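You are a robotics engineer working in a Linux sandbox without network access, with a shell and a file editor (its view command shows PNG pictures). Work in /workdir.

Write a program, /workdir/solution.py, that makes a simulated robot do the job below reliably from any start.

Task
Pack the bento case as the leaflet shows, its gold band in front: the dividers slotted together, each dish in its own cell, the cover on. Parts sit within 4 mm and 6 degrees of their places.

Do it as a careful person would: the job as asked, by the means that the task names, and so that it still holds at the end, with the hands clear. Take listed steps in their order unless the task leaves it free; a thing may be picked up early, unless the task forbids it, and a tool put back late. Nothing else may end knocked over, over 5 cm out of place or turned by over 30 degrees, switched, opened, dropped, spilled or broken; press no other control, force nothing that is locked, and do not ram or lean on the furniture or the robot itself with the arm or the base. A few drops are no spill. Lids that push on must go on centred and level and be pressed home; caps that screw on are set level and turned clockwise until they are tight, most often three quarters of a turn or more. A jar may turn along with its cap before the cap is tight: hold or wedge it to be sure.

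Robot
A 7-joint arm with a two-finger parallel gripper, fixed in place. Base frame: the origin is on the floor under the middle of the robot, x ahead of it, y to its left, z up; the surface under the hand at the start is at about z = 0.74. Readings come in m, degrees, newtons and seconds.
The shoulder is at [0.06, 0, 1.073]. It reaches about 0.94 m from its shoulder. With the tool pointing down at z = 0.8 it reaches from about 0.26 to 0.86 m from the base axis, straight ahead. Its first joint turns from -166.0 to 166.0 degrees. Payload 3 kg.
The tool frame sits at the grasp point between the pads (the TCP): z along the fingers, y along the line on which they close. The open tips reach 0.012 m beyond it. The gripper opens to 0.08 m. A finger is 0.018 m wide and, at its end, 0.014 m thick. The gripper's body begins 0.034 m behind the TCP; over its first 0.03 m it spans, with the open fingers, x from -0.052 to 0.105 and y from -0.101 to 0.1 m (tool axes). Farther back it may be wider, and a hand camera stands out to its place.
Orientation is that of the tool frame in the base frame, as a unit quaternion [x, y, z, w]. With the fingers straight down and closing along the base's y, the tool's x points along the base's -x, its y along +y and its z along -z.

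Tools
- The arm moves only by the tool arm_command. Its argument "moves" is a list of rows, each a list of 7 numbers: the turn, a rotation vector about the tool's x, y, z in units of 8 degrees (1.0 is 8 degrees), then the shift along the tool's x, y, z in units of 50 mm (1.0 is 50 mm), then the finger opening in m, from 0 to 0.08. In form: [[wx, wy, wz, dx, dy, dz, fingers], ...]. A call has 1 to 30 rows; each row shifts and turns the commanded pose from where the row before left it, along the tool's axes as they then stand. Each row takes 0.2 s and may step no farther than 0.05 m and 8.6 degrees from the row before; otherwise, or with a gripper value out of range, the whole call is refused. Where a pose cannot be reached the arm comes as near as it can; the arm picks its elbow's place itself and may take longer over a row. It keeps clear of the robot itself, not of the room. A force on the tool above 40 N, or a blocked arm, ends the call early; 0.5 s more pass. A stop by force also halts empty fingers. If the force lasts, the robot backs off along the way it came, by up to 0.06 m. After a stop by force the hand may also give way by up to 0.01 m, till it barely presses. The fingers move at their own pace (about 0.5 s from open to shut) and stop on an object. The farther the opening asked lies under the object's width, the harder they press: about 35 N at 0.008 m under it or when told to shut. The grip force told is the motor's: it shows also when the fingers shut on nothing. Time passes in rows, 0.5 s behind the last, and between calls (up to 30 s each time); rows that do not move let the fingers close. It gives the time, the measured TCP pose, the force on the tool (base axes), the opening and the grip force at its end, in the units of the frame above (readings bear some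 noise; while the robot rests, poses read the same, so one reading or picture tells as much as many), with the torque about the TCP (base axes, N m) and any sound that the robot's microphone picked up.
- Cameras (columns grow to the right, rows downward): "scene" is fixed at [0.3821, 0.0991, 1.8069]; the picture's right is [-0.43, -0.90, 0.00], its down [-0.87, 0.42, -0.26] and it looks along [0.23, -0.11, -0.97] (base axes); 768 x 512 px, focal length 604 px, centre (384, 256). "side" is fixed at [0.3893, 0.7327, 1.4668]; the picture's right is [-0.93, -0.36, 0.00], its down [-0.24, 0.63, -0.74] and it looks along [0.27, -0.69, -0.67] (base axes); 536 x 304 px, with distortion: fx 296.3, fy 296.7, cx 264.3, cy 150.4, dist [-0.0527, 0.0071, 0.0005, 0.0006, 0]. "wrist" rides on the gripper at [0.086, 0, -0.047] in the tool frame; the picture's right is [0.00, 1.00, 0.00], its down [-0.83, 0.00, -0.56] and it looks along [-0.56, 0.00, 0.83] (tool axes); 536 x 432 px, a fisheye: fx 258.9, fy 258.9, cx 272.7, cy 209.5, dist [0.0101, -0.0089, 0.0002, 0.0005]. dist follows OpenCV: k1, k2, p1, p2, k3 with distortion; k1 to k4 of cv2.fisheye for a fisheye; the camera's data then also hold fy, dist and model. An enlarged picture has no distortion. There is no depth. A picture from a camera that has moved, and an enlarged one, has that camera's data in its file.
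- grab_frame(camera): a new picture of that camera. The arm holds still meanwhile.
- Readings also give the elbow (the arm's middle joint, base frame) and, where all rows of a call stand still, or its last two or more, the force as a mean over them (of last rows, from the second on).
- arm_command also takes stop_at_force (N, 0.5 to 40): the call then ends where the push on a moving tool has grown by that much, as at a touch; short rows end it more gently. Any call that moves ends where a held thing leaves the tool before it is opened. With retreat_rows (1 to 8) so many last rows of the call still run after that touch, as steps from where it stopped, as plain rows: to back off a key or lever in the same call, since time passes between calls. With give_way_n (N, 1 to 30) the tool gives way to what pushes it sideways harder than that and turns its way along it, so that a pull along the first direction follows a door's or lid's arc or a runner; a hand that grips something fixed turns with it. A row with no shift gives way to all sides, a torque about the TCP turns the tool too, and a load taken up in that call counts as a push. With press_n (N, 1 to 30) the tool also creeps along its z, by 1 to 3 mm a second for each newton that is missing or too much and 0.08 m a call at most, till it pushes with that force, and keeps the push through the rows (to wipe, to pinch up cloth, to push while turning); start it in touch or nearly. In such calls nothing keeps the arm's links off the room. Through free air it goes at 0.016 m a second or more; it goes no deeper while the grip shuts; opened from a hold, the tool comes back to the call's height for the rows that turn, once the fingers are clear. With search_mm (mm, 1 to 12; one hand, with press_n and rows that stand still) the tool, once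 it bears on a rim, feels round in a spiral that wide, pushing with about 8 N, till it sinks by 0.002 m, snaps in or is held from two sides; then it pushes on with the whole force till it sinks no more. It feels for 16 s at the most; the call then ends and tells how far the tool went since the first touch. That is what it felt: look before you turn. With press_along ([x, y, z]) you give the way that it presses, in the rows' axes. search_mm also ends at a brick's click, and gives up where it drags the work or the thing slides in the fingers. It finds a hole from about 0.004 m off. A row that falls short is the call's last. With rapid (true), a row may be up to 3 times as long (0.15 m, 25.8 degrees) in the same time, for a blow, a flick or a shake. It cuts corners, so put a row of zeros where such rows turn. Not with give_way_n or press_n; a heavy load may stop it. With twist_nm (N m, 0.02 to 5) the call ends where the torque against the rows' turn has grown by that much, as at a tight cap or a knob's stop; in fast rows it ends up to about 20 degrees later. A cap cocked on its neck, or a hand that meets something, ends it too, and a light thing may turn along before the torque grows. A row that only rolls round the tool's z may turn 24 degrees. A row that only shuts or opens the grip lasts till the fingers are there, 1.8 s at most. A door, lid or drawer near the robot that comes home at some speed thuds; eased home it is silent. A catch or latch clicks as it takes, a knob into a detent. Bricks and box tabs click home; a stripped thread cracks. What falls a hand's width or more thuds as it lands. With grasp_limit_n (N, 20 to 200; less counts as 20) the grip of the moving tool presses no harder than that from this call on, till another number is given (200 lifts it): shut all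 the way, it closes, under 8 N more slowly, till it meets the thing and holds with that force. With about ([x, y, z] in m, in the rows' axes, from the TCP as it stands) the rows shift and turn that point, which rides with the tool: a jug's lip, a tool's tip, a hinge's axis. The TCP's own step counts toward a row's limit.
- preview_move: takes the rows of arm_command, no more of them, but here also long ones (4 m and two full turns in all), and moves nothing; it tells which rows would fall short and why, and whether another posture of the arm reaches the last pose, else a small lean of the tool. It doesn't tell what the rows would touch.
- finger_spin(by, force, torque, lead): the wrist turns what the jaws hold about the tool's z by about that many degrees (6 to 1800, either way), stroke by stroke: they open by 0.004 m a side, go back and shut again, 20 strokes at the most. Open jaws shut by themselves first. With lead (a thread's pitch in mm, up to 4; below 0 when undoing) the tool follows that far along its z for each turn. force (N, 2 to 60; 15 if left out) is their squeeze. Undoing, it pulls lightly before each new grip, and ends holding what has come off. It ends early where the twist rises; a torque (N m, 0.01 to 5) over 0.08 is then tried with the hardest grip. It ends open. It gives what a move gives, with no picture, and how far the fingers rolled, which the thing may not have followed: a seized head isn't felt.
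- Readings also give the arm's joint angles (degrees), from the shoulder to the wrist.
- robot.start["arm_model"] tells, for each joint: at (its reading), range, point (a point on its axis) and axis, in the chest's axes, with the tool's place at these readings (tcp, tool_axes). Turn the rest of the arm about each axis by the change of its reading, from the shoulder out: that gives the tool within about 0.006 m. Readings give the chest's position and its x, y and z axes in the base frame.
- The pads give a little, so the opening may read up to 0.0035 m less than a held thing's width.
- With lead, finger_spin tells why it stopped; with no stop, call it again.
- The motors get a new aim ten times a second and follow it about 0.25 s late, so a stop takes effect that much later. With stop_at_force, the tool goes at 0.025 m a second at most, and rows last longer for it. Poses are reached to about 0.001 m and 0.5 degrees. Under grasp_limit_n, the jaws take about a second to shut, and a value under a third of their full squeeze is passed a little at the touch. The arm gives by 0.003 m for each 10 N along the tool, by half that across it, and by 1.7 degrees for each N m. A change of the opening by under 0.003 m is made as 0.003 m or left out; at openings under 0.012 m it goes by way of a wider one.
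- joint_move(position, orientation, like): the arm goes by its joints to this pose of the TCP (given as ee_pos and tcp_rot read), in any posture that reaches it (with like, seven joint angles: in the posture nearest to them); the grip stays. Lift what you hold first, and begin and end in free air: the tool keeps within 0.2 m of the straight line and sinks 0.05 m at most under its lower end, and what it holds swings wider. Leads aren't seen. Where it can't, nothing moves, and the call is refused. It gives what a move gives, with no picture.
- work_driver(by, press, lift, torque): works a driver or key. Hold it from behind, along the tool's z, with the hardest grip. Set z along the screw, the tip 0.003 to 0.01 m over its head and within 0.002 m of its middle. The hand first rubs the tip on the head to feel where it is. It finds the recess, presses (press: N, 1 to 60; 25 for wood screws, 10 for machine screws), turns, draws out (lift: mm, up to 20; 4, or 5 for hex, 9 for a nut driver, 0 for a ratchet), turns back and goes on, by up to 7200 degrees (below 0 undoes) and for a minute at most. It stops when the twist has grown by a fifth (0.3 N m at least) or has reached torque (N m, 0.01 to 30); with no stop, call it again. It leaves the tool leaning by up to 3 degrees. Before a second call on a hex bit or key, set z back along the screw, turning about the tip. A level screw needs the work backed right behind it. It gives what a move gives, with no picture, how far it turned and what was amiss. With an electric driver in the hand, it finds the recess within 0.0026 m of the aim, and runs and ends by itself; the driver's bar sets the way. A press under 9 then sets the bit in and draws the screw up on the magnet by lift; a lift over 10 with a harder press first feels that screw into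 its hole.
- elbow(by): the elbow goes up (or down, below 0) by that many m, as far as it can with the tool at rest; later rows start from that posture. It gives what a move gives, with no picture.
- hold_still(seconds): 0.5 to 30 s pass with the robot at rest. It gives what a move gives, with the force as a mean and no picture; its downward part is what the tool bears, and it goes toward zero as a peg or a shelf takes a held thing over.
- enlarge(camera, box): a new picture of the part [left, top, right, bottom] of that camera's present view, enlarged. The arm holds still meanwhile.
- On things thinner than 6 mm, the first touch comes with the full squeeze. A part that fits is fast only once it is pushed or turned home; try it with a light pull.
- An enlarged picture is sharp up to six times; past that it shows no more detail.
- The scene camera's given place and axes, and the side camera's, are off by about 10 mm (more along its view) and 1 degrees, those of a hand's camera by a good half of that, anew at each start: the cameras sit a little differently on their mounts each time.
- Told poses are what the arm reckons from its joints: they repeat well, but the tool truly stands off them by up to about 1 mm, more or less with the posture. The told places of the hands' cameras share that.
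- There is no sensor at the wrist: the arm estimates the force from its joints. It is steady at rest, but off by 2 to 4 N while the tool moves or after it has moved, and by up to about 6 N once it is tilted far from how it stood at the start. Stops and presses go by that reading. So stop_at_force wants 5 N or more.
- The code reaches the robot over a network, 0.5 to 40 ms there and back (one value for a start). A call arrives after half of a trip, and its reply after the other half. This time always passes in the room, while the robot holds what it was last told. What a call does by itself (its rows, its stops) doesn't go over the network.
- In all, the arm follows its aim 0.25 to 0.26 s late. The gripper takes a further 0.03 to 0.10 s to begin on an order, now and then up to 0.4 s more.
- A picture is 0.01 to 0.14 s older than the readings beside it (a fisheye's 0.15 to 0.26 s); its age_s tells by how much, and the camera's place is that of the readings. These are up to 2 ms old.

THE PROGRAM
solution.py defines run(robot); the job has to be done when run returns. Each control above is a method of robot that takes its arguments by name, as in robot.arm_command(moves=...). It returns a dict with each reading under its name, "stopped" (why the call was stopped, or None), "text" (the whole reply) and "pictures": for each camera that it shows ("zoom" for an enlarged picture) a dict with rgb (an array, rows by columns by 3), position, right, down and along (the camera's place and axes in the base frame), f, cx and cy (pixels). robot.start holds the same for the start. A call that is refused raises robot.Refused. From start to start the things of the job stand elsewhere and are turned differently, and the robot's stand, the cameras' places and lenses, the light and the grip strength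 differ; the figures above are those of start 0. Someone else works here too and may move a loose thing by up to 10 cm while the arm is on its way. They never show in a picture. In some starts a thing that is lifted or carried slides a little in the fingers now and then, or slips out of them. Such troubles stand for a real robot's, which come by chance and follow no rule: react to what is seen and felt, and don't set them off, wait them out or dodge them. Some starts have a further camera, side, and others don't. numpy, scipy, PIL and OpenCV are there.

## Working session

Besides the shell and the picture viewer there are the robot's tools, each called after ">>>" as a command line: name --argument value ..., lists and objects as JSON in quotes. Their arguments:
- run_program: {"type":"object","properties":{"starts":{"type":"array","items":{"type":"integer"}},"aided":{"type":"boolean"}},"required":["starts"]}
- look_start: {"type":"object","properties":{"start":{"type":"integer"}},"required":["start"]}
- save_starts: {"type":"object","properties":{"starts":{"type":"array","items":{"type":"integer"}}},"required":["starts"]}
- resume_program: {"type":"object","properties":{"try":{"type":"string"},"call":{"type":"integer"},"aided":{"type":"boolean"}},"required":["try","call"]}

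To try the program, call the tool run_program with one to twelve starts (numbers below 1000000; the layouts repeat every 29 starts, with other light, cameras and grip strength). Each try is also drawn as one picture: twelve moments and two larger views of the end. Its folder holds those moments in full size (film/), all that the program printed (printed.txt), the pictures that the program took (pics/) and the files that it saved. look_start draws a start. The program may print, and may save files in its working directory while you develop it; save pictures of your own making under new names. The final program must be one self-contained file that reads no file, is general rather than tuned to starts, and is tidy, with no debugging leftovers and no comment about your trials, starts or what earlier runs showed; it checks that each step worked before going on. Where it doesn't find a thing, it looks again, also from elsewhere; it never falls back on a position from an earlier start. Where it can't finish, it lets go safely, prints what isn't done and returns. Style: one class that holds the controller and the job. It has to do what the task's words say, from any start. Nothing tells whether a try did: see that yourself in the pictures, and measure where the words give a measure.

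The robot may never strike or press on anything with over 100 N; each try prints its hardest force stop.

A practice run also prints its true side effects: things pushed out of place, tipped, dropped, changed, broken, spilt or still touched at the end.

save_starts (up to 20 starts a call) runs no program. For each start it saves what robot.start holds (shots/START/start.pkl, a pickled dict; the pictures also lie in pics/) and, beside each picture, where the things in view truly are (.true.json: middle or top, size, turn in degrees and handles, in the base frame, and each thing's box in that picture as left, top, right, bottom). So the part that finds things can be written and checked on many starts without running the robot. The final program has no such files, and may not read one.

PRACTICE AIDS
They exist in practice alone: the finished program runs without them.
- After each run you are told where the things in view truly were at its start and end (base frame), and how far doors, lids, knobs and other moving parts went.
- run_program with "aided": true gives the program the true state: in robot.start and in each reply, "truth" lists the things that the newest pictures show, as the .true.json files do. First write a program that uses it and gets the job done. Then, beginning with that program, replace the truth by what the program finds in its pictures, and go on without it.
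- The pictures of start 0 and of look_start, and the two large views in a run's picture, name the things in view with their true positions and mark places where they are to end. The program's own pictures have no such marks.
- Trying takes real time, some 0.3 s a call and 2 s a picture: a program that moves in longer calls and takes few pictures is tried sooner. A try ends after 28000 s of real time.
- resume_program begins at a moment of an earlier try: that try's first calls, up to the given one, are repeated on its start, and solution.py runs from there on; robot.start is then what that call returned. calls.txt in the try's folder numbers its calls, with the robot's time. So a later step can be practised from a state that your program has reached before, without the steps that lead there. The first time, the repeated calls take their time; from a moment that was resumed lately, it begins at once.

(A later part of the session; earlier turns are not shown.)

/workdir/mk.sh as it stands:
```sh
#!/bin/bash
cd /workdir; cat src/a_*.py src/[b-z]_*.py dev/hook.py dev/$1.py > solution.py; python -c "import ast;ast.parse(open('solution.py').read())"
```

```bash
cd /workdir && sed -n 700,1080p tmp/clean_now.py
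```

```text
    def command(self, rows, **options):
        self.reading = self.robot.arm_command(moves=[[*map(float, row), self.opening] for row in rows], **options)
        if self.holding and self.reading['grip_width'] < 0.001:
            self.holding, self.aim, self.aim_is_rough = False, self.tool(), True
            raise self.Slipped
        return not self.reading['stopped'] and 'out of reach' not in self.reading['text']

    def move(self, *targets, pace=0.04, **options):
        """Goes through the poses by straight ways, at most pace a row. False if it was stopped or fell short."""
        way = [self.aim]
        for target in targets:
            probe = between(way[-1], target, (0.0, 0.01))
            rate = six_of(inv(probe[0]) @ probe[1]) * 100
            count = math.ceil(max(np.linalg.norm(rate[:3]) / pace, np.linalg.norm(rate[3:]) / (8 * DEG)) - 1e-3)
            shares = np.r_[np.arange(0.5, count) / count, 1] if count > 1 else np.ones(count)
            way += between(way[-1], target, shares)
        steps = [six_of(inv(a) @ b) for a, b in zip(way, way[1:])]
        rows = [np.r_[step[3:] / (8 * DEG), step[:3] / 0.05] for step in steps]
        through = all(self.command(rows[k:k + 30], **options) for k in range(0, len(rows), 30))
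        self.aim = way[-1] if through else self.tool()
        self.aim_is_rough |= not through
        off = six_of(inv(way[-1]) @ self.tool())
        return through and np.linalg.norm(off[:3]) < 0.004 and np.linalg.norm(off[3:]) < 2 * DEG

    def settle(self):
        """Lets the arm come to rest, so that a picture and the readings agree."""
        if self.reading is not self.at_rest:
            self.at_rest = self.reading = self.robot.hold_still(seconds=1.0)

    def lower(self, target, force=12):
        """Goes slowly down to the pose unless something is in the way; gives the height that is left."""
        for _ in range(2):
            if self.move(target, pace=0.005, stop_at_force=force):
                break
        return self.tool()[2, 3] - target[2, 3]

    def grasp(self, width, slack):
        """Shuts the fingers; True if they now hold something of that width."""
        self.opening = 0.0
        self.command([np.zeros(6)] * 2)
        self.holding = abs(self.reading['grip_width'] - width) < slack
        return self.holding

    def loosen(self, opening):
        """Opens the fingers. A wide grip is eased first, or the thing would go along with one of them."""
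        eased = [self.reading['grip_width'] + 0.0013] if self.holding and self.reading['grip_width'] > 0.02 else []
        self.holding = False
        for self.opening in (*eased, opening):
            self.command([np.zeros(6)] * 2)

    def release(self, opening):
        """Opens the fingers and draws them up."""
        self.loosen(opening)
        self.aim_is_rough = True
        self.move(shifted(self.aim, 0.028 * Z), pace=0.015)

    def unfold(self, target):
        """Goes to the pose by the joints, which makes the aim exact; an empty arm takes its elbow straight up."""
        upright = [bearing(target[:3, 3]) / DEG, 5.0, 0.0, 125.0, 0.0, 50.0, -wrist_turn(target) / DEG]
        try:
            self.reading = self.robot.joint_move(position=target[:3, 3].tolist(),
                                                 orientation=Rotation.from_matrix(target[:3, :3]).as_quat().tolist(),
                                                 like=list(self.reading['joint angles']) if self.holding else upright)
            self.aim, self.aim_is_rough = target, False
        except self.robot.Refused:
            self.move(target)

    def travel(self, target, clear=CARRY, **options):
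        """Goes up to the height clear over the table, across, and down to the pose."""
        if self.aim_is_rough or (abs(self.reading['joint angles'][2]) > 25 and not self.holding):
            self.move(at_least(self.aim, self.table + clear))
            self.unfold(self.aim)
        for z in self.table + clear + np.array([0, 0.05]):
            self.move(*within_reach(at_least(self.aim, z), at_least(target, z)), target, **options)
            if not self.reading['stopped']:
                return
        raise RuntimeError('something is in the way of the arm')

    # ------------------------------------------------------------ looking

    def snap(self, field=35 * DEG):
        """An enlarged picture from the wrist, field to each side; the hand's own parts are marked as blockers."""
        self.settle()
        middle = np.array([self.lens['cx'], self.lens['cy']])
        half = min(self.lens['f'] * field, *middle, *(self.lens['rgb'].shape[1::-1] - middle))
        box = np.r_[middle - half, middle + half]
        view = view_of(self.robot.enlarge(camera='wrist', box=[int(v) for v in box])['pictures']['zoom'], self.white)
        view.camera = view.told @ self.mount
        view.tool = view.told @ inv(self.on_tool)
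        half = self.reading['grip_width'] / 2
        view.blockers = [(view.tool @ pose((0, 0, -0.06)), (0.028, 0.11, 0.026))]
        for side in (-1, 1):
            view.blockers += [(view.tool @ pose((0, side * (half + 0.007), 0)), (0.012, 0.010, 0.015)),
                              (view.tool @ pose((0, side * (half + 0.02), -0.022)), (0.012, 0.014, 0.014))]
        return view

    def viewpoint(self, place, distance, pitch, heading=None):
        """The tool's pose from which the camera looks at the place, as steeply as pitch if the arm reaches."""
        heading = bearing(place) if heading is None else heading
        slant = math.acos(self.on_tool[2, 2])
        for tilt in np.arange(pitch, 60 * DEG, 2 * DEG):
            tool = hand((0, 0, 0), heading, tilt - slant)
            tool = shifted(tool, place - apply(tool @ self.on_tool @ self.mount, distance * Z))
            if reachable(tool, 0.01):
                break
        return tool

    def look(self, place, distance, pitch, heading=None, field=35 * DEG):
        self.travel(self.viewpoint(place, distance, pitch, heading))
        return self.snap(field)

    def search(self, hint):
        """Wide pictures, one by one: of the hint, then of the table round the case."""
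        ahead, far = bearing(self.case[:3, 3]), gap(self.case, pose(SHOULDER))
        yield self.look(hint, 0.36, 22 * DEG)
        for swing, more in ((30, 0.05), (-30, 0.05), (0, -0.1), (50, -0.05), (-50, -0.05)):
            place = apply(pose(SHOULDER * X, ahead + swing * DEG), (far + more, 0, self.case[2, 3]))
            yield self.look(place, 0.38, 25 * DEG)

    def row(self):
        """The case's pose, turned by quarters so that its y points away from the robot."""
        away = bearing(self.case[:3, 3]) - math.pi / 2
        return pose(self.case[:3, 3], away + wrap(yaw_of(self.case) - away, math.pi / 2))

    def beside_case(self, left):
        """A place so far to the robot's left of the case."""
        return apply(self.row(), (-left, 0.02, 0))

    # ------------------------------------------------------------ the case

    def rough_case(self):
        """The case's pose in the scene camera's or the wrist's picture, or None."""
        rows, columns = self.robot.start['pictures']['scene']['rgb'].shape[:2]
        scene = view_of(self.robot.enlarge(camera='scene', box=[0, 0, columns, rows])['pictures']['zoom'])
        case, score = max((spot_case(view, self.table) for view in (scene, self.snap())), key=lambda match: match[1])
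        return case if score > 0.45 else None

    def calibrate_on(self, rough):
        """Views the case from all round to learn its pose, the light's colour and the camera's mount."""
        self.unfold(self.viewpoint(rough[:3, 3], 0.32, 25 * DEG))
        table = self.snap().rgb[:150].reshape(-1, 3) * self.white
        tint = np.median(table[table.max(1) < 250], 0)
        self.white = tint / tint.mean()
        views = [self.snap()]
        case = facing_band(views[0], spot_case(views[0], self.table)[0])
        for turn, pitch, distance in ((0, 44, 0.25), (-70, 14, 0.22), (0, 4, 0.22), (60, 30, 0.24), (120, 14, 0.22)):
            views.append(self.look(case[:3, 3], distance, pitch * DEG, bearing(case[:3, 3]) + turn * DEG))
        mount, case, support = calibrate(views, at_height(case, self.table + CASE_TOP))
        if support > 0.5:
            self.mount, self.case, self.table = mount, facing_band(views[3], case), case[2, 3] - CASE_TOP
        return support > 0.5

    def survey_case(self):
        """Searches for the case, from several places if need be, and calibrates the wrist camera on it."""
        for swing in (None, 0, 45, -40, 20):
            if swing is not None:
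                self.unfold(hand(apply(pose(SHOULDER * X, swing * DEG), (0.42, 0, self.table + 0.32)), swing * DEG))
            rough = self.rough_case()
            if rough is not None and self.calibrate_on(rough):
                return
        raise RuntimeError('the case is not to be seen')

    def case_is_at(self, case):
        """Notes the case's new pose; the dishes in it have gone along."""
        case = pose(np.r_[case[:2, 3], self.case[2, 3]], yaw_of(case))
        for name, dish in self.dishes.items():
            if self.in_case(dish[:3, 3]):
                self.dishes[name] = case @ inv(self.case) @ dish
        self.case = case

    def sight_case(self, view):
        """Measures the case in this picture; False if it no longer stands there."""
        cups = [(shifted(dish, -0.0175 * Z), (0.022, 0.022, 0.0225)) for dish in self.dishes.values()]
        view = SimpleNamespace(**{**vars(view), 'blockers': view.blockers + cups})
        case, support = fit([view], self.case, case_outline, RED, [0.004, 0.004, 0.002, 0.002, 0.002, 0.03], (14, 6, 2))
        if support > 0.5:
            self.case_is_at(case)
        return support > 0.5

    def find_case(self):
        """Finds the case again after it was moved."""
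        for view in self.search(self.case[:3, 3]):
            case, score = spot_case(view, self.table)
            if score > 0.45:
                self.case_is_at(pose(case[:3, 3], yaw_of(self.case) + wrap(yaw_of(case) - yaw_of(self.case), math.pi)))
                if self.sight_case(self.look(case[:3, 3], 0.24, 20 * DEG)):
                    return
        raise RuntimeError('the case is not to be seen')

    def over_case(self, place):
        """Carries the tool high over this pose in the case's frame, wherever the case now stands."""
        for _ in range(3):
            self.travel(at_height(self.case @ place, self.table + CARRY))
            if self.sight_case(self.snap(42 * DEG)):
                return
            self.find_case()
        raise RuntimeError('the case does not stay in sight')

    def view_case(self, pitch):
        """A picture of the whole case, in which its pose is measured anew."""
        for _ in range(3):
            view = self.look(self.case[:3, 3], 0.27, pitch)
            if self.sight_case(view):
                return view
            self.find_case()
        raise RuntimeError('the case does not stay in sight')

    def slide_case(self, goal, side):
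        """Takes the case by its near (side -1) or far (1) wall; turns it, then shifts it on the table."""
        start, turn = self.case, wrap(yaw_of(goal) - yaw_of(self.case))
        wall = WALL[int(abs(math.cos(yaw_of(self.row()) - yaw_of(start))) > 0.5)]
        grip = inv(start) @ self.row() @ hand((0, side * wall, 0.003), 0 if turn > 20 * DEG else math.pi)
        self.opening = 0.024
        self.travel(shifted(start @ grip, 0.025 * Z))
        if self.lower(start @ grip) < 0.004 and self.grasp(CASE_OUTER[0] - CASE_INNER[0], 0.003):
            turning = [start @ pose(yaw=angle) for angle in np.linspace(0, turn, 2 + int(abs(turn) / (4 * DEG)))[1:]]
            with suppress(self.Slipped):
                self.move(*[case @ grip for case in (*turning, goal)], pace=0.015)
            self.case = pose(np.r_[(self.aim @ inv(grip))[:2, 3], start[2, 3]], yaw_of(self.aim @ inv(grip)))
        self.release(0.024)
        self.opening = 0.08
        self.view_case(15 * DEG)

    def set_out_case(self):
        """Finds the case. If its band is not in front, draws it out of the row, turns it and pushes it back.

        A half turn goes clockwise, away from the cover.
        """
        self.survey_case()
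        home = self.row()
        for _ in range(14):
            turn = wrap(yaw_of(home) - yaw_of(self.case) + 45 * DEG) - 45 * DEG
            out = gap(self.case, home)
            if abs(turn) < 15 * DEG and out < 0.01:
                return
            if abs(turn) < 15 * DEG:
                next_out = 0.1 if out > 0.13 else 0.0
            elif out < 0.18:
                next_out, turn = 0.1 if out < 0.07 else 0.2, 0.0
            else:
                next_out, turn = 0.2, np.clip(turn, -95 * DEG, 95 * DEG)
            goal = pose(apply(home, -next_out * Y), yaw_of(self.case) + turn)
            self.slide_case(goal, 1 if min(out, next_out) > 0.07 else -1)
        raise RuntimeError('the case does not turn')

    # ------------------------------------------------------------ the dividers

    def divider_grip(self, divider, least=0.01):
        """The most central, upright grip on the divider's top that the arm reaches, at least so far from its middle."""
        grips = [(shift / 0.01 + lean / 2.5, divider @ hand((-shift, 0, 0.003 + lean * 1e-4), 0, lean * DEG))
                 for shift in np.arange(least, 0.071, 0.002) for lean in range(6)]
        return min(((cost + 99 * (not reachable(grip, 0.003)), grip) for cost, grip in grips), key=lambda g: g[0])[1]

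    def grip_divider(self, kind, divider):
        """Takes a divider by its middle and gives its pose in the hand, or None.

        If the middle is out of reach or the hand is barred there, it is first drawn nearer along its rack.
        """
        barred = False
        for _ in range(4):
            self.opening = 0.013
            above = shifted(self.divider_grip(divider), 0.045 * Z)
            self.travel(shifted(above, 0.027 * Z))
            divider = fit_divider(self.snap(42 * DEG), kind, divider, 1.0) if self.lower(above) < 0.004 else None
            if divider is None:
                return None
            self.rack = divider[:3, 3]
            grip = self.divider_grip(divider, 0.056 if barred else 0.01)
            self.move(shifted(grip, 0.035 * Z))
            barred = self.lower(grip) > 0.004
            if barred:
                self.release(0.013)
                continue
            self.settle()
            held = inv(self.tool()) @ divider
            if not self.grasp(2 * DIVIDER_HALF, 0.0022):
                self.release(0.013)
                return None
            too_far = -inv(held)[0, 3] - 0.01
            if too_far < 0.005:
                self.move(shifted(grip, 0.02 * Z), pace=0.01)
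                return held
            nearer = -(too_far + 0.004) * divider[:3, 0]
            self.move(*[shifted(grip, by) for by in (0.002 * Z, nearer + 0.002 * Z, nearer)], pace=0.008)
            self.release(0.013)
            divider = shifted(divider, nearer)
        return None

    def take_divider(self, kind):
        """Looks for a divider of that kind and takes it; gives its pose in the hand."""
        for view in self.search(self.rack):
            for divider in [seen for seen in spot_dividers(view, self.table, kind) if gap(seen, self.case) > 0.12][:2]:
                away = bearing(divider[:3, 3])
                held = self.grip_divider(kind, pose(divider[:3, 3], away + wrap(yaw_of(divider) - away, math.pi)))
                if held is not None:
                    return held
        raise RuntimeError(f'no {kind} divider could be taken')

    def level_divider(self, held, slot):
        """Levels the held divider by pressing it onto the wall that runs along it; gives its pose in the hand."""
        place = (math.copysign(WALL[0], slot[0, 3]), 0, 0) if slot[0, 3] else (0, -WALL[1], 0)
        rest = self.case @ pose(place, yaw_of(slot)) @ pose(DIVIDER_HEIGHT * Z)
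        self.move(shifted(self.aim, 0.015 * Z), pace=0.005)
        self.travel(shifted(rest, 0.02 * Z) @ inv(held), clear=0.085, pace=0.02)
        self.move(shifted(rest, -0.006 * Z) @ inv(held), pace=0.003, stop_at_force=25)
        sunk = rest[2, 3] - (self.tool() @ held)[2, 3]
        held = inv(self.tool()) @ shifted(self.tool() @ held, sunk * Z)
        self.move(shifted(self.aim, 0.01 * Z), pace=0.005)
        return held

    def push_divider(self, held, seat):
        """Lowers the divider, swaying it until both ends have entered, and pushes it home. False if it stays up."""
        hold = pose(DIVIDER_HEIGHT * Z) @ inv(held)
        self.move(seat @ pose(-0.002 * Z) @ hold, pace=0.003, stop_at_force=15)
        sway = np.interp(np.arange(1, 31), (0, 3, 10, 18, 26, 30), (0, 0.0025, -0.003, 0.0035, -0.0035, 0))
        if self.move(*[seat @ pose((0, y, -0.002 - 0.00025 * k)) @ hold for k, y in enumerate(sway)], stop_at_force=15):
            self.lower(seat @ pose(-0.0015 * Z) @ inv(held))
        proud = (self.tool() @ held)[2, 3] - seat[2, 3]
        return proud < 0.005

    def slot_divider(self, kind, held, slot):
        """Brings the held divider into its slots, measuring it against the case just above them."""
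        self.over_case(slot @ inv(held))
        for aside in (0, 0, 0.0008, -0.0008, 0, 0.0015, -0.0015):
            self.travel(self.case @ slot @ pose((DIVIDER_HEIGHT + 0.012) * Z) @ inv(held), clear=0.07, pace=0.025)
            view = self.snap(42 * DEG)
            divider = fit_divider(view, kind, view.tool @ held, inv(held)[0, 3] - 0.012)
            if divider is not None:
                view.blockers.append((divider @ pose(-0.012 * Z), (0.096, 0.004, 0.014)))
                held = inv(view.tool) @ divider
            if not self.sight_case(view):
                self.over_case(slot @ inv(held))
            elif self.push_divider(held, self.case @ slot @ pose(aside * Y)):
                self.release(0.014)
                return
            else:
                held = self.level_divider(held, slot)
        raise RuntimeError(f'a {kind} divider does not go into its slots')

    def divider_at(self, kind, slot):
        """The pose of the divider in these slots, seen from aside to tell its height; None if there is none."""
        self.over_case(slot @ hand((0, math.copysign(0.08, -slot[:2, 3] @ slot[:2, 1]), 0), 0))
        seat = self.case @ slot @ pose((DIVIDER_TOP - CASE_TOP) * Z)
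        divider, support = fit([self.snap(42 * DEG)], seat, divider_outline(kind), YELLOWISH,
                               [1e-5, 1e-5, 0.01, 1e-5, 0.1, 1e-5], (8, 4, 2))
        return divider if support > 0.5 else None

    def place_divider(self, kind, slot):
        standing = None
        for _ in range(4):
            with suppress(self.Slipped):
                held = self.take_divider(kind) if standing is None else self.grip_divider(kind, standing)
                if held is not None:
                    self.slot_divider(kind, held, slot)
            standing = self.divider_at(kind, slot)
            if standing is not None and standing[2, 3] + 0.085 * abs(standing[2, 0]) < self.table + DIVIDER_TOP + 0.003:
                return
        raise RuntimeError(f'a {kind} divider does not stay in its slots')

    def fit_dividers(self):
        self.rack = self.beside_case(0.38)
        for kind, offset in (('green', SLOTS[1]), ('green', -SLOTS[1]), ('pale', -SLOTS[0]), ('pale', SLOTS[0])):
            slot = pose((0, offset, 0)) if kind == 'green' else pose((offset, 0, 0), math.pi / 2)
            if math.cos(yaw_of(self.case @ slot) - bearing(self.case[:3, 3]) - 45 * DEG) < 0:
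                slot = slot @ pose(yaw=math.pi)
            self.place_divider(kind, slot)

    # ------------------------------------------------------------ the dishes

    def cell(self, name):
        """The dish's place in the case's frame."""
        return pose(np.r_[np.multiply(DISHES[name][0], CELL), RIM_IN_CASE - CASE_TOP])

    def in_case(self, place):
        return (np.abs(apply(inv(self.case), place)[:2]) < CASE_INNER).all()

    def see_dishes(self, view, centre, half):
        """Notes where the dishes in this part of the picture stand; gives their names."""
        seen = []
        for level in (RIM_ON_TRAY, RIM_IN_CASE):
```

```bash
cd /workdir && sed -n 1080,1450p tmp/clean_now.py
```

```text
        for level in (RIM_ON_TRAY, RIM_IN_CASE):
            for name, dish in spot_dishes(view, np.r_[centre[:2], self.table + level], half).items():
                if self.in_case(dish[:3, 3]) == (level == RIM_IN_CASE):
                    self.dishes[name] = pose(dish[:3, 3], yaw_of(self.dishes.get(name, self.tray)))
                    seen.append(name)
        return seen

    def survey_dishes(self):
        """Finds the tray by its dishes, and the turn that they have in common."""
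        self.opening = 0.08
        self.tray = pose(self.beside_case(-0.27), yaw_of(self.row()))
        for view in self.search(self.tray[:3, 3]):
            seen = self.see_dishes(view, aim_point(view, self.table), 0.3)
            turns = [wrap(pattern_yaw(view, name, self.dishes[name]) - yaw_of(self.tray))
                     for name in seen if DISHES[name][3] < 4 and name not in PATTERN_SLACK]
            if len(turns) > 2:
                middle = np.mean([self.dishes[name][:3, 3] for name in seen], 0)
                self.tray = pose(middle, yaw_of(self.tray) + np.median(turns))
                break
        self.dishes = {name: pose(dish[:3, 3], yaw_of(self.tray)) for name, dish in self.dishes.items()}

    def find_dish(self, name):
        """Finds a dish again that is not where it was, and stands it up if it has fallen. False if that fails."""
        hint = self.dishes.pop(name, self.tray)[:3, 3]
        self.opening = 0.08
        for view in self.search(hint):
            if name in self.see_dishes(view, aim_point(view, self.table), 0.3):
                return True
            dish = self.see_fallen(view, name)
            if dish is not None:
                return name in self.see_dishes(self.snap(), dish[:3, 3], 0.02) or self.stand_up(name, dish)
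        return False

    def sight_dish(self, name):
        """Measures the dish from above; False if it is not to be seen near its noted place."""
        view, before = self.snap(42 * DEG), self.dishes[name]
        if self.in_case(before[:3, 3]) and not self.sight_case(view):
            self.find_case()
            return False
        if name not in self.see_dishes(view, before[:3, 3], 0.09):
            return False
        self.dishes[name] = pose(self.dishes[name][:3, 3], pattern_yaw(view, name, self.dishes[name]))
        return True

    def crowding(self, tool, name):
        """A cost for open fingers that come near other dishes, and for a hand that comes near the leaflet."""
        others = np.array([other[:2, 3] for key, other in self.dishes.items() if key != name] + [(9, 9)])
        room = np.linalg.norm(apply(tool, OPEN_FINGERS)[:, None, :2] - others, axis=-1).min() - DISH_RADIUS
        return 2000 * max(0, 0.004 - room) + 100 * max(0, self.toward_leaflet(apply(tool, HAND_OUTLINE)).max())

    def toward_leaflet(self, points):
        """How far the points lie within the space behind the case where the leaflet stands."""
        local = apply(inv(self.row()), points)
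        return np.minimum(local[..., 1] - 0.17, 0.27 - np.abs(local[..., 0]))

    def dish_grip(self, name):
        """The best way to take the dish: the tool's pose, the dish's pose in it, and whether that serves for its cell.

        In the cell the fingers have to stand in opposite corners. A dish too far off for that is first set nearer.
        """
        dish, goal = self.dishes[name], self.case @ self.cell(name)
        repeats, corner = DISHES[name][3], math.atan2(*CELL)
        unturned = any(abs(wrap(yaw_of(dish) - yaw_of(under))) < 10 * DEG for under in (self.tray, self.case))
        corners = (corner, -corner, math.pi - corner, corner - math.pi)
        direct = product([True], range(repeats), corners, range(-15, 13, 3))
        nearer = product([False], [0], np.arange(0, 360, 15) * DEG, range(-30, 13, 3))
        options = []
        for serves, turn, heading, lean in (*direct, *nearer):
            grip = hand(abs(lean) * 1e-4 * Z, heading, lean * DEG)
            take = dish @ pose(yaw=2 * math.pi * turn / repeats) @ grip
            put = goal @ grip if serves else pose(self.tray[:3, 3], yaw_of(dish)) @ grip
            if all(reachable(tool, 0.003) and reachable(at_height(tool, self.table + CARRY)) for tool in (take, put)):
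                cost = (5 * (not serves) + 8 * (turn > 0 and unturned) + abs(lean) / 10 + abs(wrist_turn(take)) / 6
                        + self.crowding(take, name))
                options.append((cost, take, inv(grip), serves))
        if not options:
            raise RuntimeError(f'the {name} dish is out of reach')
        return min(options, key=lambda option: option[0])[1:]

    def set_down(self, held, place):
        """Lowers the held dish onto its place; False if it comes to bear higher up."""
        self.travel(shifted(place, 0.031 * Z) @ inv(held))
        proud = self.lower(shifted(place, -0.0015 * Z) @ inv(held))
        return proud < 0.009

    def move_dish(self, name):
        """Puts the dish into its cell, or back where it stood if it does not go in. False if it was missed or lost."""
        take, held, serves = self.dish_grip(name)
        self.opening = 0.056
        self.travel(shifted(take, 0.024 * Z))
        if self.lower(take) < 0.004 and self.grasp(2 * DISH_RADIUS, 0.005):
            del self.dishes[name]
            with suppress(self.Slipped):
                self.move(shifted(self.aim, 0.03 * Z), pace=0.012)
                if serves:
                    self.over_case(self.cell(name) @ inv(held))
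                goal = self.case @ self.cell(name) if serves else pose(self.tray[:3, 3], yaw_of(take @ held))
                if not self.set_down(held, goal):
                    self.set_down(held, take @ held)
            place = (self.aim @ held)[:3, 3]
            level = self.table + (RIM_IN_CASE if self.in_case(place) else RIM_ON_TRAY)
            self.dishes[name] = at_height(pose(place, yaw_of(self.aim @ held)), level)
        kept = self.holding
        self.release(0.056)
        return kept

    def dish_in_place(self, name, slack):
        off = six_of(inv(self.case @ self.cell(name)) @ self.dishes[name])
        return math.hypot(*off[:2]) < slack and abs(off[5]) < 4.5 * DEG

    def trim_mount(self, dish):
        """A dish that was just set down stands midway between the fingers; if it seems not to, the camera is off."""
        aside = (dish[:3, 3] - self.aim[:3, 3]) @ self.aim[:3, 1]
        if abs(aside) < 0.003:
            self.mount = shifted(self.mount, -0.5 * aside * X)

    def pack_dish(self, name):
        """Sights and moves the dish until it stands in its cell; gives up for now where it is not to be had."""
        just_set = False
        for _ in range(10):
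            before = self.dishes.get(name)
            if before is not None:
                self.opening = 0.056
                self.travel(at_height(self.aim if just_set else self.dish_grip(name)[0], self.table + CARRY))
            if before is None or not self.sight_dish(name):
                if not self.find_dish(name):
                    return
            elif gap(before, self.dishes[name]) < 0.015:
                if just_set:
                    self.trim_mount(self.dishes[name])
                if self.dish_in_place(name, 0.0022):
                    return
                just_set = self.move_dish(name)
                continue
            just_set = False

    def pack_dishes(self):
        """Packs the nearest dishes first, then looks the case over and sets right what is amiss."""
        self.survey_dishes()
        amiss = DISHES
        for _ in range(4):
            for name in sorted(amiss, key=lambda name: gap(self.dishes.get(name, self.tray), pose(SHOULDER))):
                self.pack_dish(name)
            self.opening = 0.08
            seen = self.see_dishes(self.view_case(5 * DEG), self.case[:3, 3], 0.09)
            amiss = [name for name in DISHES if name not in seen or not self.dish_in_place(name, 0.0034)]
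            if not amiss:
                return
        raise RuntimeError(f'not in their cells: {", ".join(amiss)}')

    # ------------------------------------------------------------ a fallen dish

    def see_fallen(self, view, name):
        """The dish's pose, measured from close by, if this picture shows it in any attitude; else None."""
        spots = [spot for spot in spot_fallen(view, name, self.table + DISH_RADIUS)
                 if visible(view, spot[None])[0] and self.toward_leaflet(spot) < 0.02
                 and all(gap(pose(spot), other) > 0.03 for other in self.dishes.values())]
        matches = sorted((fit_fallen([view], name, spot, 3) for spot in spots[:8]), key=lambda match: -match[1])
        best = (None, 0.42)
        for place in [rough[:3, 3] for rough, score in matches[:3] if score > 0.33]:
            views = [self.look(place, 0.22, pitch * DEG, bearing(place) + turn * DEG)
                     for turn, pitch in ((-60, 20), (0, 30), (70, 25), (0, 0))]
            match = fit_fallen(views, name, np.r_[place[:2], self.table + DISH_RADIUS], 8)
            best = max(best, match, key=lambda match: match[1])
            if best[1] > 0.53:
                break
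        return best[0]

    def fallen_grip(self, name, dish):
        """The tool's pose across the fallen dish's wall, or None if there is no room for the fingers."""
        options = [(15, None)]
        for around, lean in product(np.arange(0, 360, 10) * DEG, np.arange(-20, 21, 10) * DEG):
            across = (dish @ pose(yaw=around))[:3, 1]
            roll = -math.asin(across[2])
            take = (hand(dish[:3, 3], math.atan2(-across[0], across[1])) @ nudge([0, 0, 0, roll, 0, 0])
                    @ nudge([0, 0, 0, 0, -lean, 0]) @ pose(-0.008 * Z))
            if abs(roll) < 16 * DEG and reachable(take, 0.003) and reachable(at_height(take, self.table + CARRY)):
                cost = 8 * abs(lean) + 16 * abs(roll) + abs(wrist_turn(take)) / 6 + self.crowding(take, name)
                options.append((cost, take))
        return min(options, key=lambda option: option[0])[1]

    def roll_upright(self, held):
        """Turns the held dish upright in front of the case, in strokes between which it rests on the table."""
        spot, leans = apply(self.row(), -0.2 * Y), np.arange(-45, 23) * DEG
        tools = [hand(spot, bearing(spot), lean) for lean in leans]
        for stroke in range(3):
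            tilts = leans + math.atan2(held[0, 2], -held[2, 2])
            falls = wrap(tilts, math.pi / 2)
            best = np.argmin(np.abs(wrap(tilts - falls)) + np.abs(falls) * np.where(np.abs(falls) < 25 * DEG, 1, 99))
            dish = pose(spot - (tools[best] @ held)[:3, 3]) @ tools[best] @ held
            foot = min(apply(dish, DISH_HULL), key=lambda point: point[2])
            dish, foot[2] = shifted(dish, (self.table - foot[2]) * Z), self.table
            self.travel(shifted(dish, 0.03 * Z) @ inv(held), clear=0.045 if stroke else CARRY)
            self.lower(shifted(dish, -0.004 * Z) @ inv(held), force=8)
            rest = wrap(tilts[best] - falls[best])
            if abs(rest) < 45 * DEG:
                return
            dish = pose(foot) @ nudge(np.r_[0, 0, 0, falls[best] * tools[0][:3, 1]]) @ pose(-foot) @ dish
            take = pose(dish[:3, 3] - spot) @ tools[-1 if rest > 0 else 0] @ pose(-0.005 * Z)
            self.loosen(0.056)
            self.move(take, pace=0.01)
            if not self.grasp(2 * DISH_RADIUS, 0.005):
                return
            held = inv(take) @ dish

    def stand_up(self, name, dish):
        """Takes the dish from where it lies and stands it on the table; False if there is no room to take it."""
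        self.dishes[name] = at_height(pose(dish[:3, 3], yaw_of(self.tray)), self.table + RIM_ON_TRAY)
        if dish[2, 2] > math.cos(12 * DEG) and dish[2, 3] < self.table + RIM_ON_TRAY - DISH_MIDDLE + 0.004:
            return True
        take = self.fallen_grip(name, dish)
        if take is None:
            return False
        self.opening = 0.058
        self.travel(shifted(take, 0.035 * Z))
        short = self.lower(take, force=8)
        if short < 0.013:
            self.move(shifted(self.aim, 0.001 * Z))
            held = inv(self.aim) @ dish
            if self.grasp(2 * DISH_RADIUS, 0.006):
                with suppress(self.Slipped):
                    self.move(shifted(self.aim, 0.03 * Z), pace=0.012)
                    self.roll_upright(held)
                self.dishes[name] = at_height(pose(self.aim[:3, 3], yaw_of(self.tray)), self.table + RIM_ON_TRAY)
        self.release(0.058)
        return True

    # ------------------------------------------------------------ the cover

    def find_cover(self, hint):
        """Looks for the cover and measures it from above."""
        self.opening = 0.08
        for view in self.search(hint):
            cover, score = spot_cover(view, self.table, 0.3)
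            if score > 0.3:
                views = [self.look(cover[:3, 3], 0.25, 8 * DEG, bearing(cover[:3, 3]) + turn * DEG) for turn in (90, 0)]
                cover, score = spot_cover(views[0], self.table, 0.1)
                if score > 0.3:
                    cover, score = fit_cover(views, cover)
                    if score > 0.4:
                        return cover
        raise RuntimeError('the cover is not to be seen')

    def cover_grip(self, cover):
        """The tool's pose on the knob, and the cover's pose in it, for the least turning on the way to the case."""
        seat = self.case @ COVER_SEAT
        cover = pose(cover[:3, 3], yaw_of(seat) + wrap(yaw_of(cover) - yaw_of(seat), math.pi))
        options = []
        for heading, lean in product(np.arange(4) * 90 * DEG, range(0, 16, 3)):
            grip = hand((KNOB_TOP - 0.006) * Z, heading, lean * DEG)
            tools = [tool for low in (cover @ grip, seat @ grip) for tool in (low, at_height(low, self.table + CARRY))]
            cost = lean + sum(abs(wrist_turn(tool)) + 99 * (not reachable(tool, 0.003)) for tool in tools)
            options.append((cost, cover @ grip, inv(grip)))
        return min(options, key=lambda option: option[0])[1:]

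    def seat_cover(self, held):
        """Lowers the held cover over the walls, turning it a little this way and that while it rides on them."""
        self.over_case(COVER_SEAT @ inv(held))
        for turn in (0, 1, -1, 2, -2, 3, -3):
            seat = self.case @ COVER_SEAT @ pose(yaw=turn * DEG)
            self.move(shifted(seat, 0.04 * Z) @ inv(held), pace=0.015)
            proud = self.lower(shifted(seat, -0.0015 * Z) @ inv(held))
            if proud < 0.016:
                return True
        return False

    def move_cover(self, cover):
        """Takes the cover by its knob and puts it on the case, or back where it stood if it does not go on."""
        take, held = self.cover_grip(cover)
        clear = pose(apply(self.row(), apply(inv(self.row()), cover[:3, 3]) * X - 0.02 * Y), yaw_of(take @ held))
        clear = at_height(clear @ inv(held), self.table + CARRY)
        self.opening = 0.045
        self.travel(shifted(take, 0.025 * Z))
        if self.lower(take) < 0.004 and self.grasp(2 * KNOB_RADIUS, 0.003):
            with suppress(self.Slipped):
                self.move(shifted(take, 0.02 * Z), pace=0.01)
                self.travel(clear, pace=0.025)
                if not self.seat_cover(held):
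                    self.travel(clear, pace=0.025)
                    self.travel(shifted(take, 0.02 * Z), pace=0.025)
                    self.lower(take)
        self.release(0.045)

    def cover_is_on(self):
        self.opening = 0.08
        view = self.view_case(8 * DEG)
        cover, score = fit_cover([view], self.case @ COVER_SEAT)
        off = six_of(inv(self.case @ COVER_SEAT) @ cover)
        return score > 0.35 and np.abs(off[:3]).max() < 0.004

    def put_cover_on(self):
        hint = self.beside_case(0.25)
        for _ in range(5):
            self.move_cover(self.find_cover(hint))
            hint = at_height(self.aim, self.case[2, 3])[:3, 3]
            if self.cover_is_on():
                return
        raise RuntimeError('the cover does not go on')

    # ------------------------------------------------------------ the job

    def let_go(self):
        """Sets down what the hand holds and draws the hand clear."""
        if self.holding:
            with suppress(self.Slipped):
                self.lower(at_height(self.aim, self.table + TIP))
        self.release(min(0.08, self.reading['grip_width'] + 0.01))
        self.move(at_least(self.aim, self.table + CARRY))

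    def pack(self):
        steps = {'the case with its band in front': self.set_out_case, 'the dividers': self.fit_dividers,
                 'the dishes': self.pack_dishes, 'the cover': self.put_cover_on}
        for done, step in enumerate(steps.values()):
            try:
                step()
            except (RuntimeError, self.robot.Refused) as trouble:
                self.let_go()
                print(f'Not done: {", ".join(list(steps)[done:])} ({trouble}).')
                return
        print('Done: the bento case is packed.')


def run(robot):
    BentoPacker(robot).pack()
```

```bash
cd /workdir && ./mk.sh full && cat dev/hook.py dev/full.py dev/sm.py
```

```text
import pickle, time, builtins
_log = open('log.txt', 'w')
def print(*a):
    builtins.print(*a, file=_log, flush=True)
    if str(a[0]).startswith(('FAILED', 'Not', 'Done')): builtins.print(*a)
class Rec(BentoPacker):
    count = 0
    tag = ''
    def snap(self, field=35 * DEG):
        v = super().snap(field)
        Rec.count += 1
        d = dict(vars(v)); d['rgb'] = cv2.imencode('.png', self._raw['rgb'])[1]; d['white'] = self.white
        d.update(truth=self._truth, case=self.case, table=self.table, clock=self.reading['clock'], width=self.reading['grip_width'])
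        pickle.dump(d, open(f'v{Rec.count:03d}_{self.tag}.pkl', 'wb'))
        return v
    def __init__(self, robot):
        me = self
        class Spy:
            Refused = robot.Refused; start = robot.start
            def __getattr__(s, n): return getattr(robot, n)
            def enlarge(s, **k):
                r = robot.enlarge(**k); me._raw = r['pictures']['zoom']; me._truth = r.get('truth'); return r
            def arm_command(s, **k):
                r = robot.arm_command(**k)
                extra = [l for l in r['text'].split('\n') if not l.startswith(('clock', 'ee_pos', 'tcp_rot', 'contact_f', 'mean f', 'moment', 'grip_w', 'finger_f', 'joint', 'elbow', 'chest', 'stops so far'))]
                if extra or me.verbose: print('   ~', r['clock'], r['ee_pos'], r['contact_force'], r['grip_width'], r['finger_force'], [e[:70] for e in extra])
                return r
        super().__init__(Spy())
    verbose = False
def run(robot):
    b = Rec(robot)
    b.pack()
    if b._truth:
        b.opening = .08
        b.tag = 'end'; b.look(b.case[:3, 3], .27, 10 * DEG)
        T = {t['name']: t for t in b._truth}; C = pose(T['bento case']['centre'], T['bento case']['yaw'] * DEG)
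        for t in b._truth:
            n = t['name'][:-5]
            rel = apply(inv(C @ (b.cell(n) if n in DISHES else pose())), t['centre']) * 1e3
            print('TRUE', t['name'], np.round(rel), wrap(t['yaw'] - T['bento case']['yaw'], 360), t['tilt'])
"""Short summary of the logs of one run number."""
import sys,glob,re,numpy as np
for d in sorted(glob.glob(f'/workdir/runs/{sys.argv[1]}_start*')):
    L=open(d+'/log.txt').read().split('\n')
    def nums(l): return [float(x) for x in re.findall(r'-?\d+\.?\d*(?:e-?\d+)?',l.split(']',1)[1] if l.startswith('[') else l)]
    P=[nums(l) for l in L if 'PACKED' in l]
    print('==',d.split('/')[-1],[l for l in L if l.startswith(('Done','Not'))],'t',[l for l in L if l.startswith('[')][-1].split(']')[0][1:])
    print('  proud',[round(nums(l)[0],1) for l in L if 'PROUD' in l],'seated',[(round(nums(l)[0],2),round(max(nums(l)[1:]),1)) for l in L if 'SEATED' in l])
    if P: print('  packed',[round(float(np.hypot(p[0],p[1])),1) for p in P],'grips',sum(' grip ' in l for l in L),'sync',sum('SYNC' in l for l in L),'cover',[nums(l) for l in L if 'COVER' in l],[round(nums(l)[0],2) for l in L if 'cover ' in l and l.startswith('[')])
    for l in L:
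        if re.search(r"SLIPPED|MISSED|FALLEN|stroke|REFUSED|AMISS \['|level|out of reach|blocked|backed|LOST",l): print('    ',l[:150])
    T=[l for l in L if l.startswith('TRUE') and 'leaflet' not in l and 'tray' not in l and 'board' not in l]
    D=[nums(l) for l in T if 'dish' in l]
    if D: print('  true dishes',len(D),'max',round(max(np.hypot(d[0],d[1]) for d in D),1),'yaw',[d[3] for d in D if abs(d[3])>3],'div z',[nums(l)[2] for l in T if 'divider' in l],'cover',[nums(l) for l in T if 'cover' in l])
    A=[round(nums(l)[0],1) for l in L if ' aside ' in l]
    if A: print('  aside',A)
```

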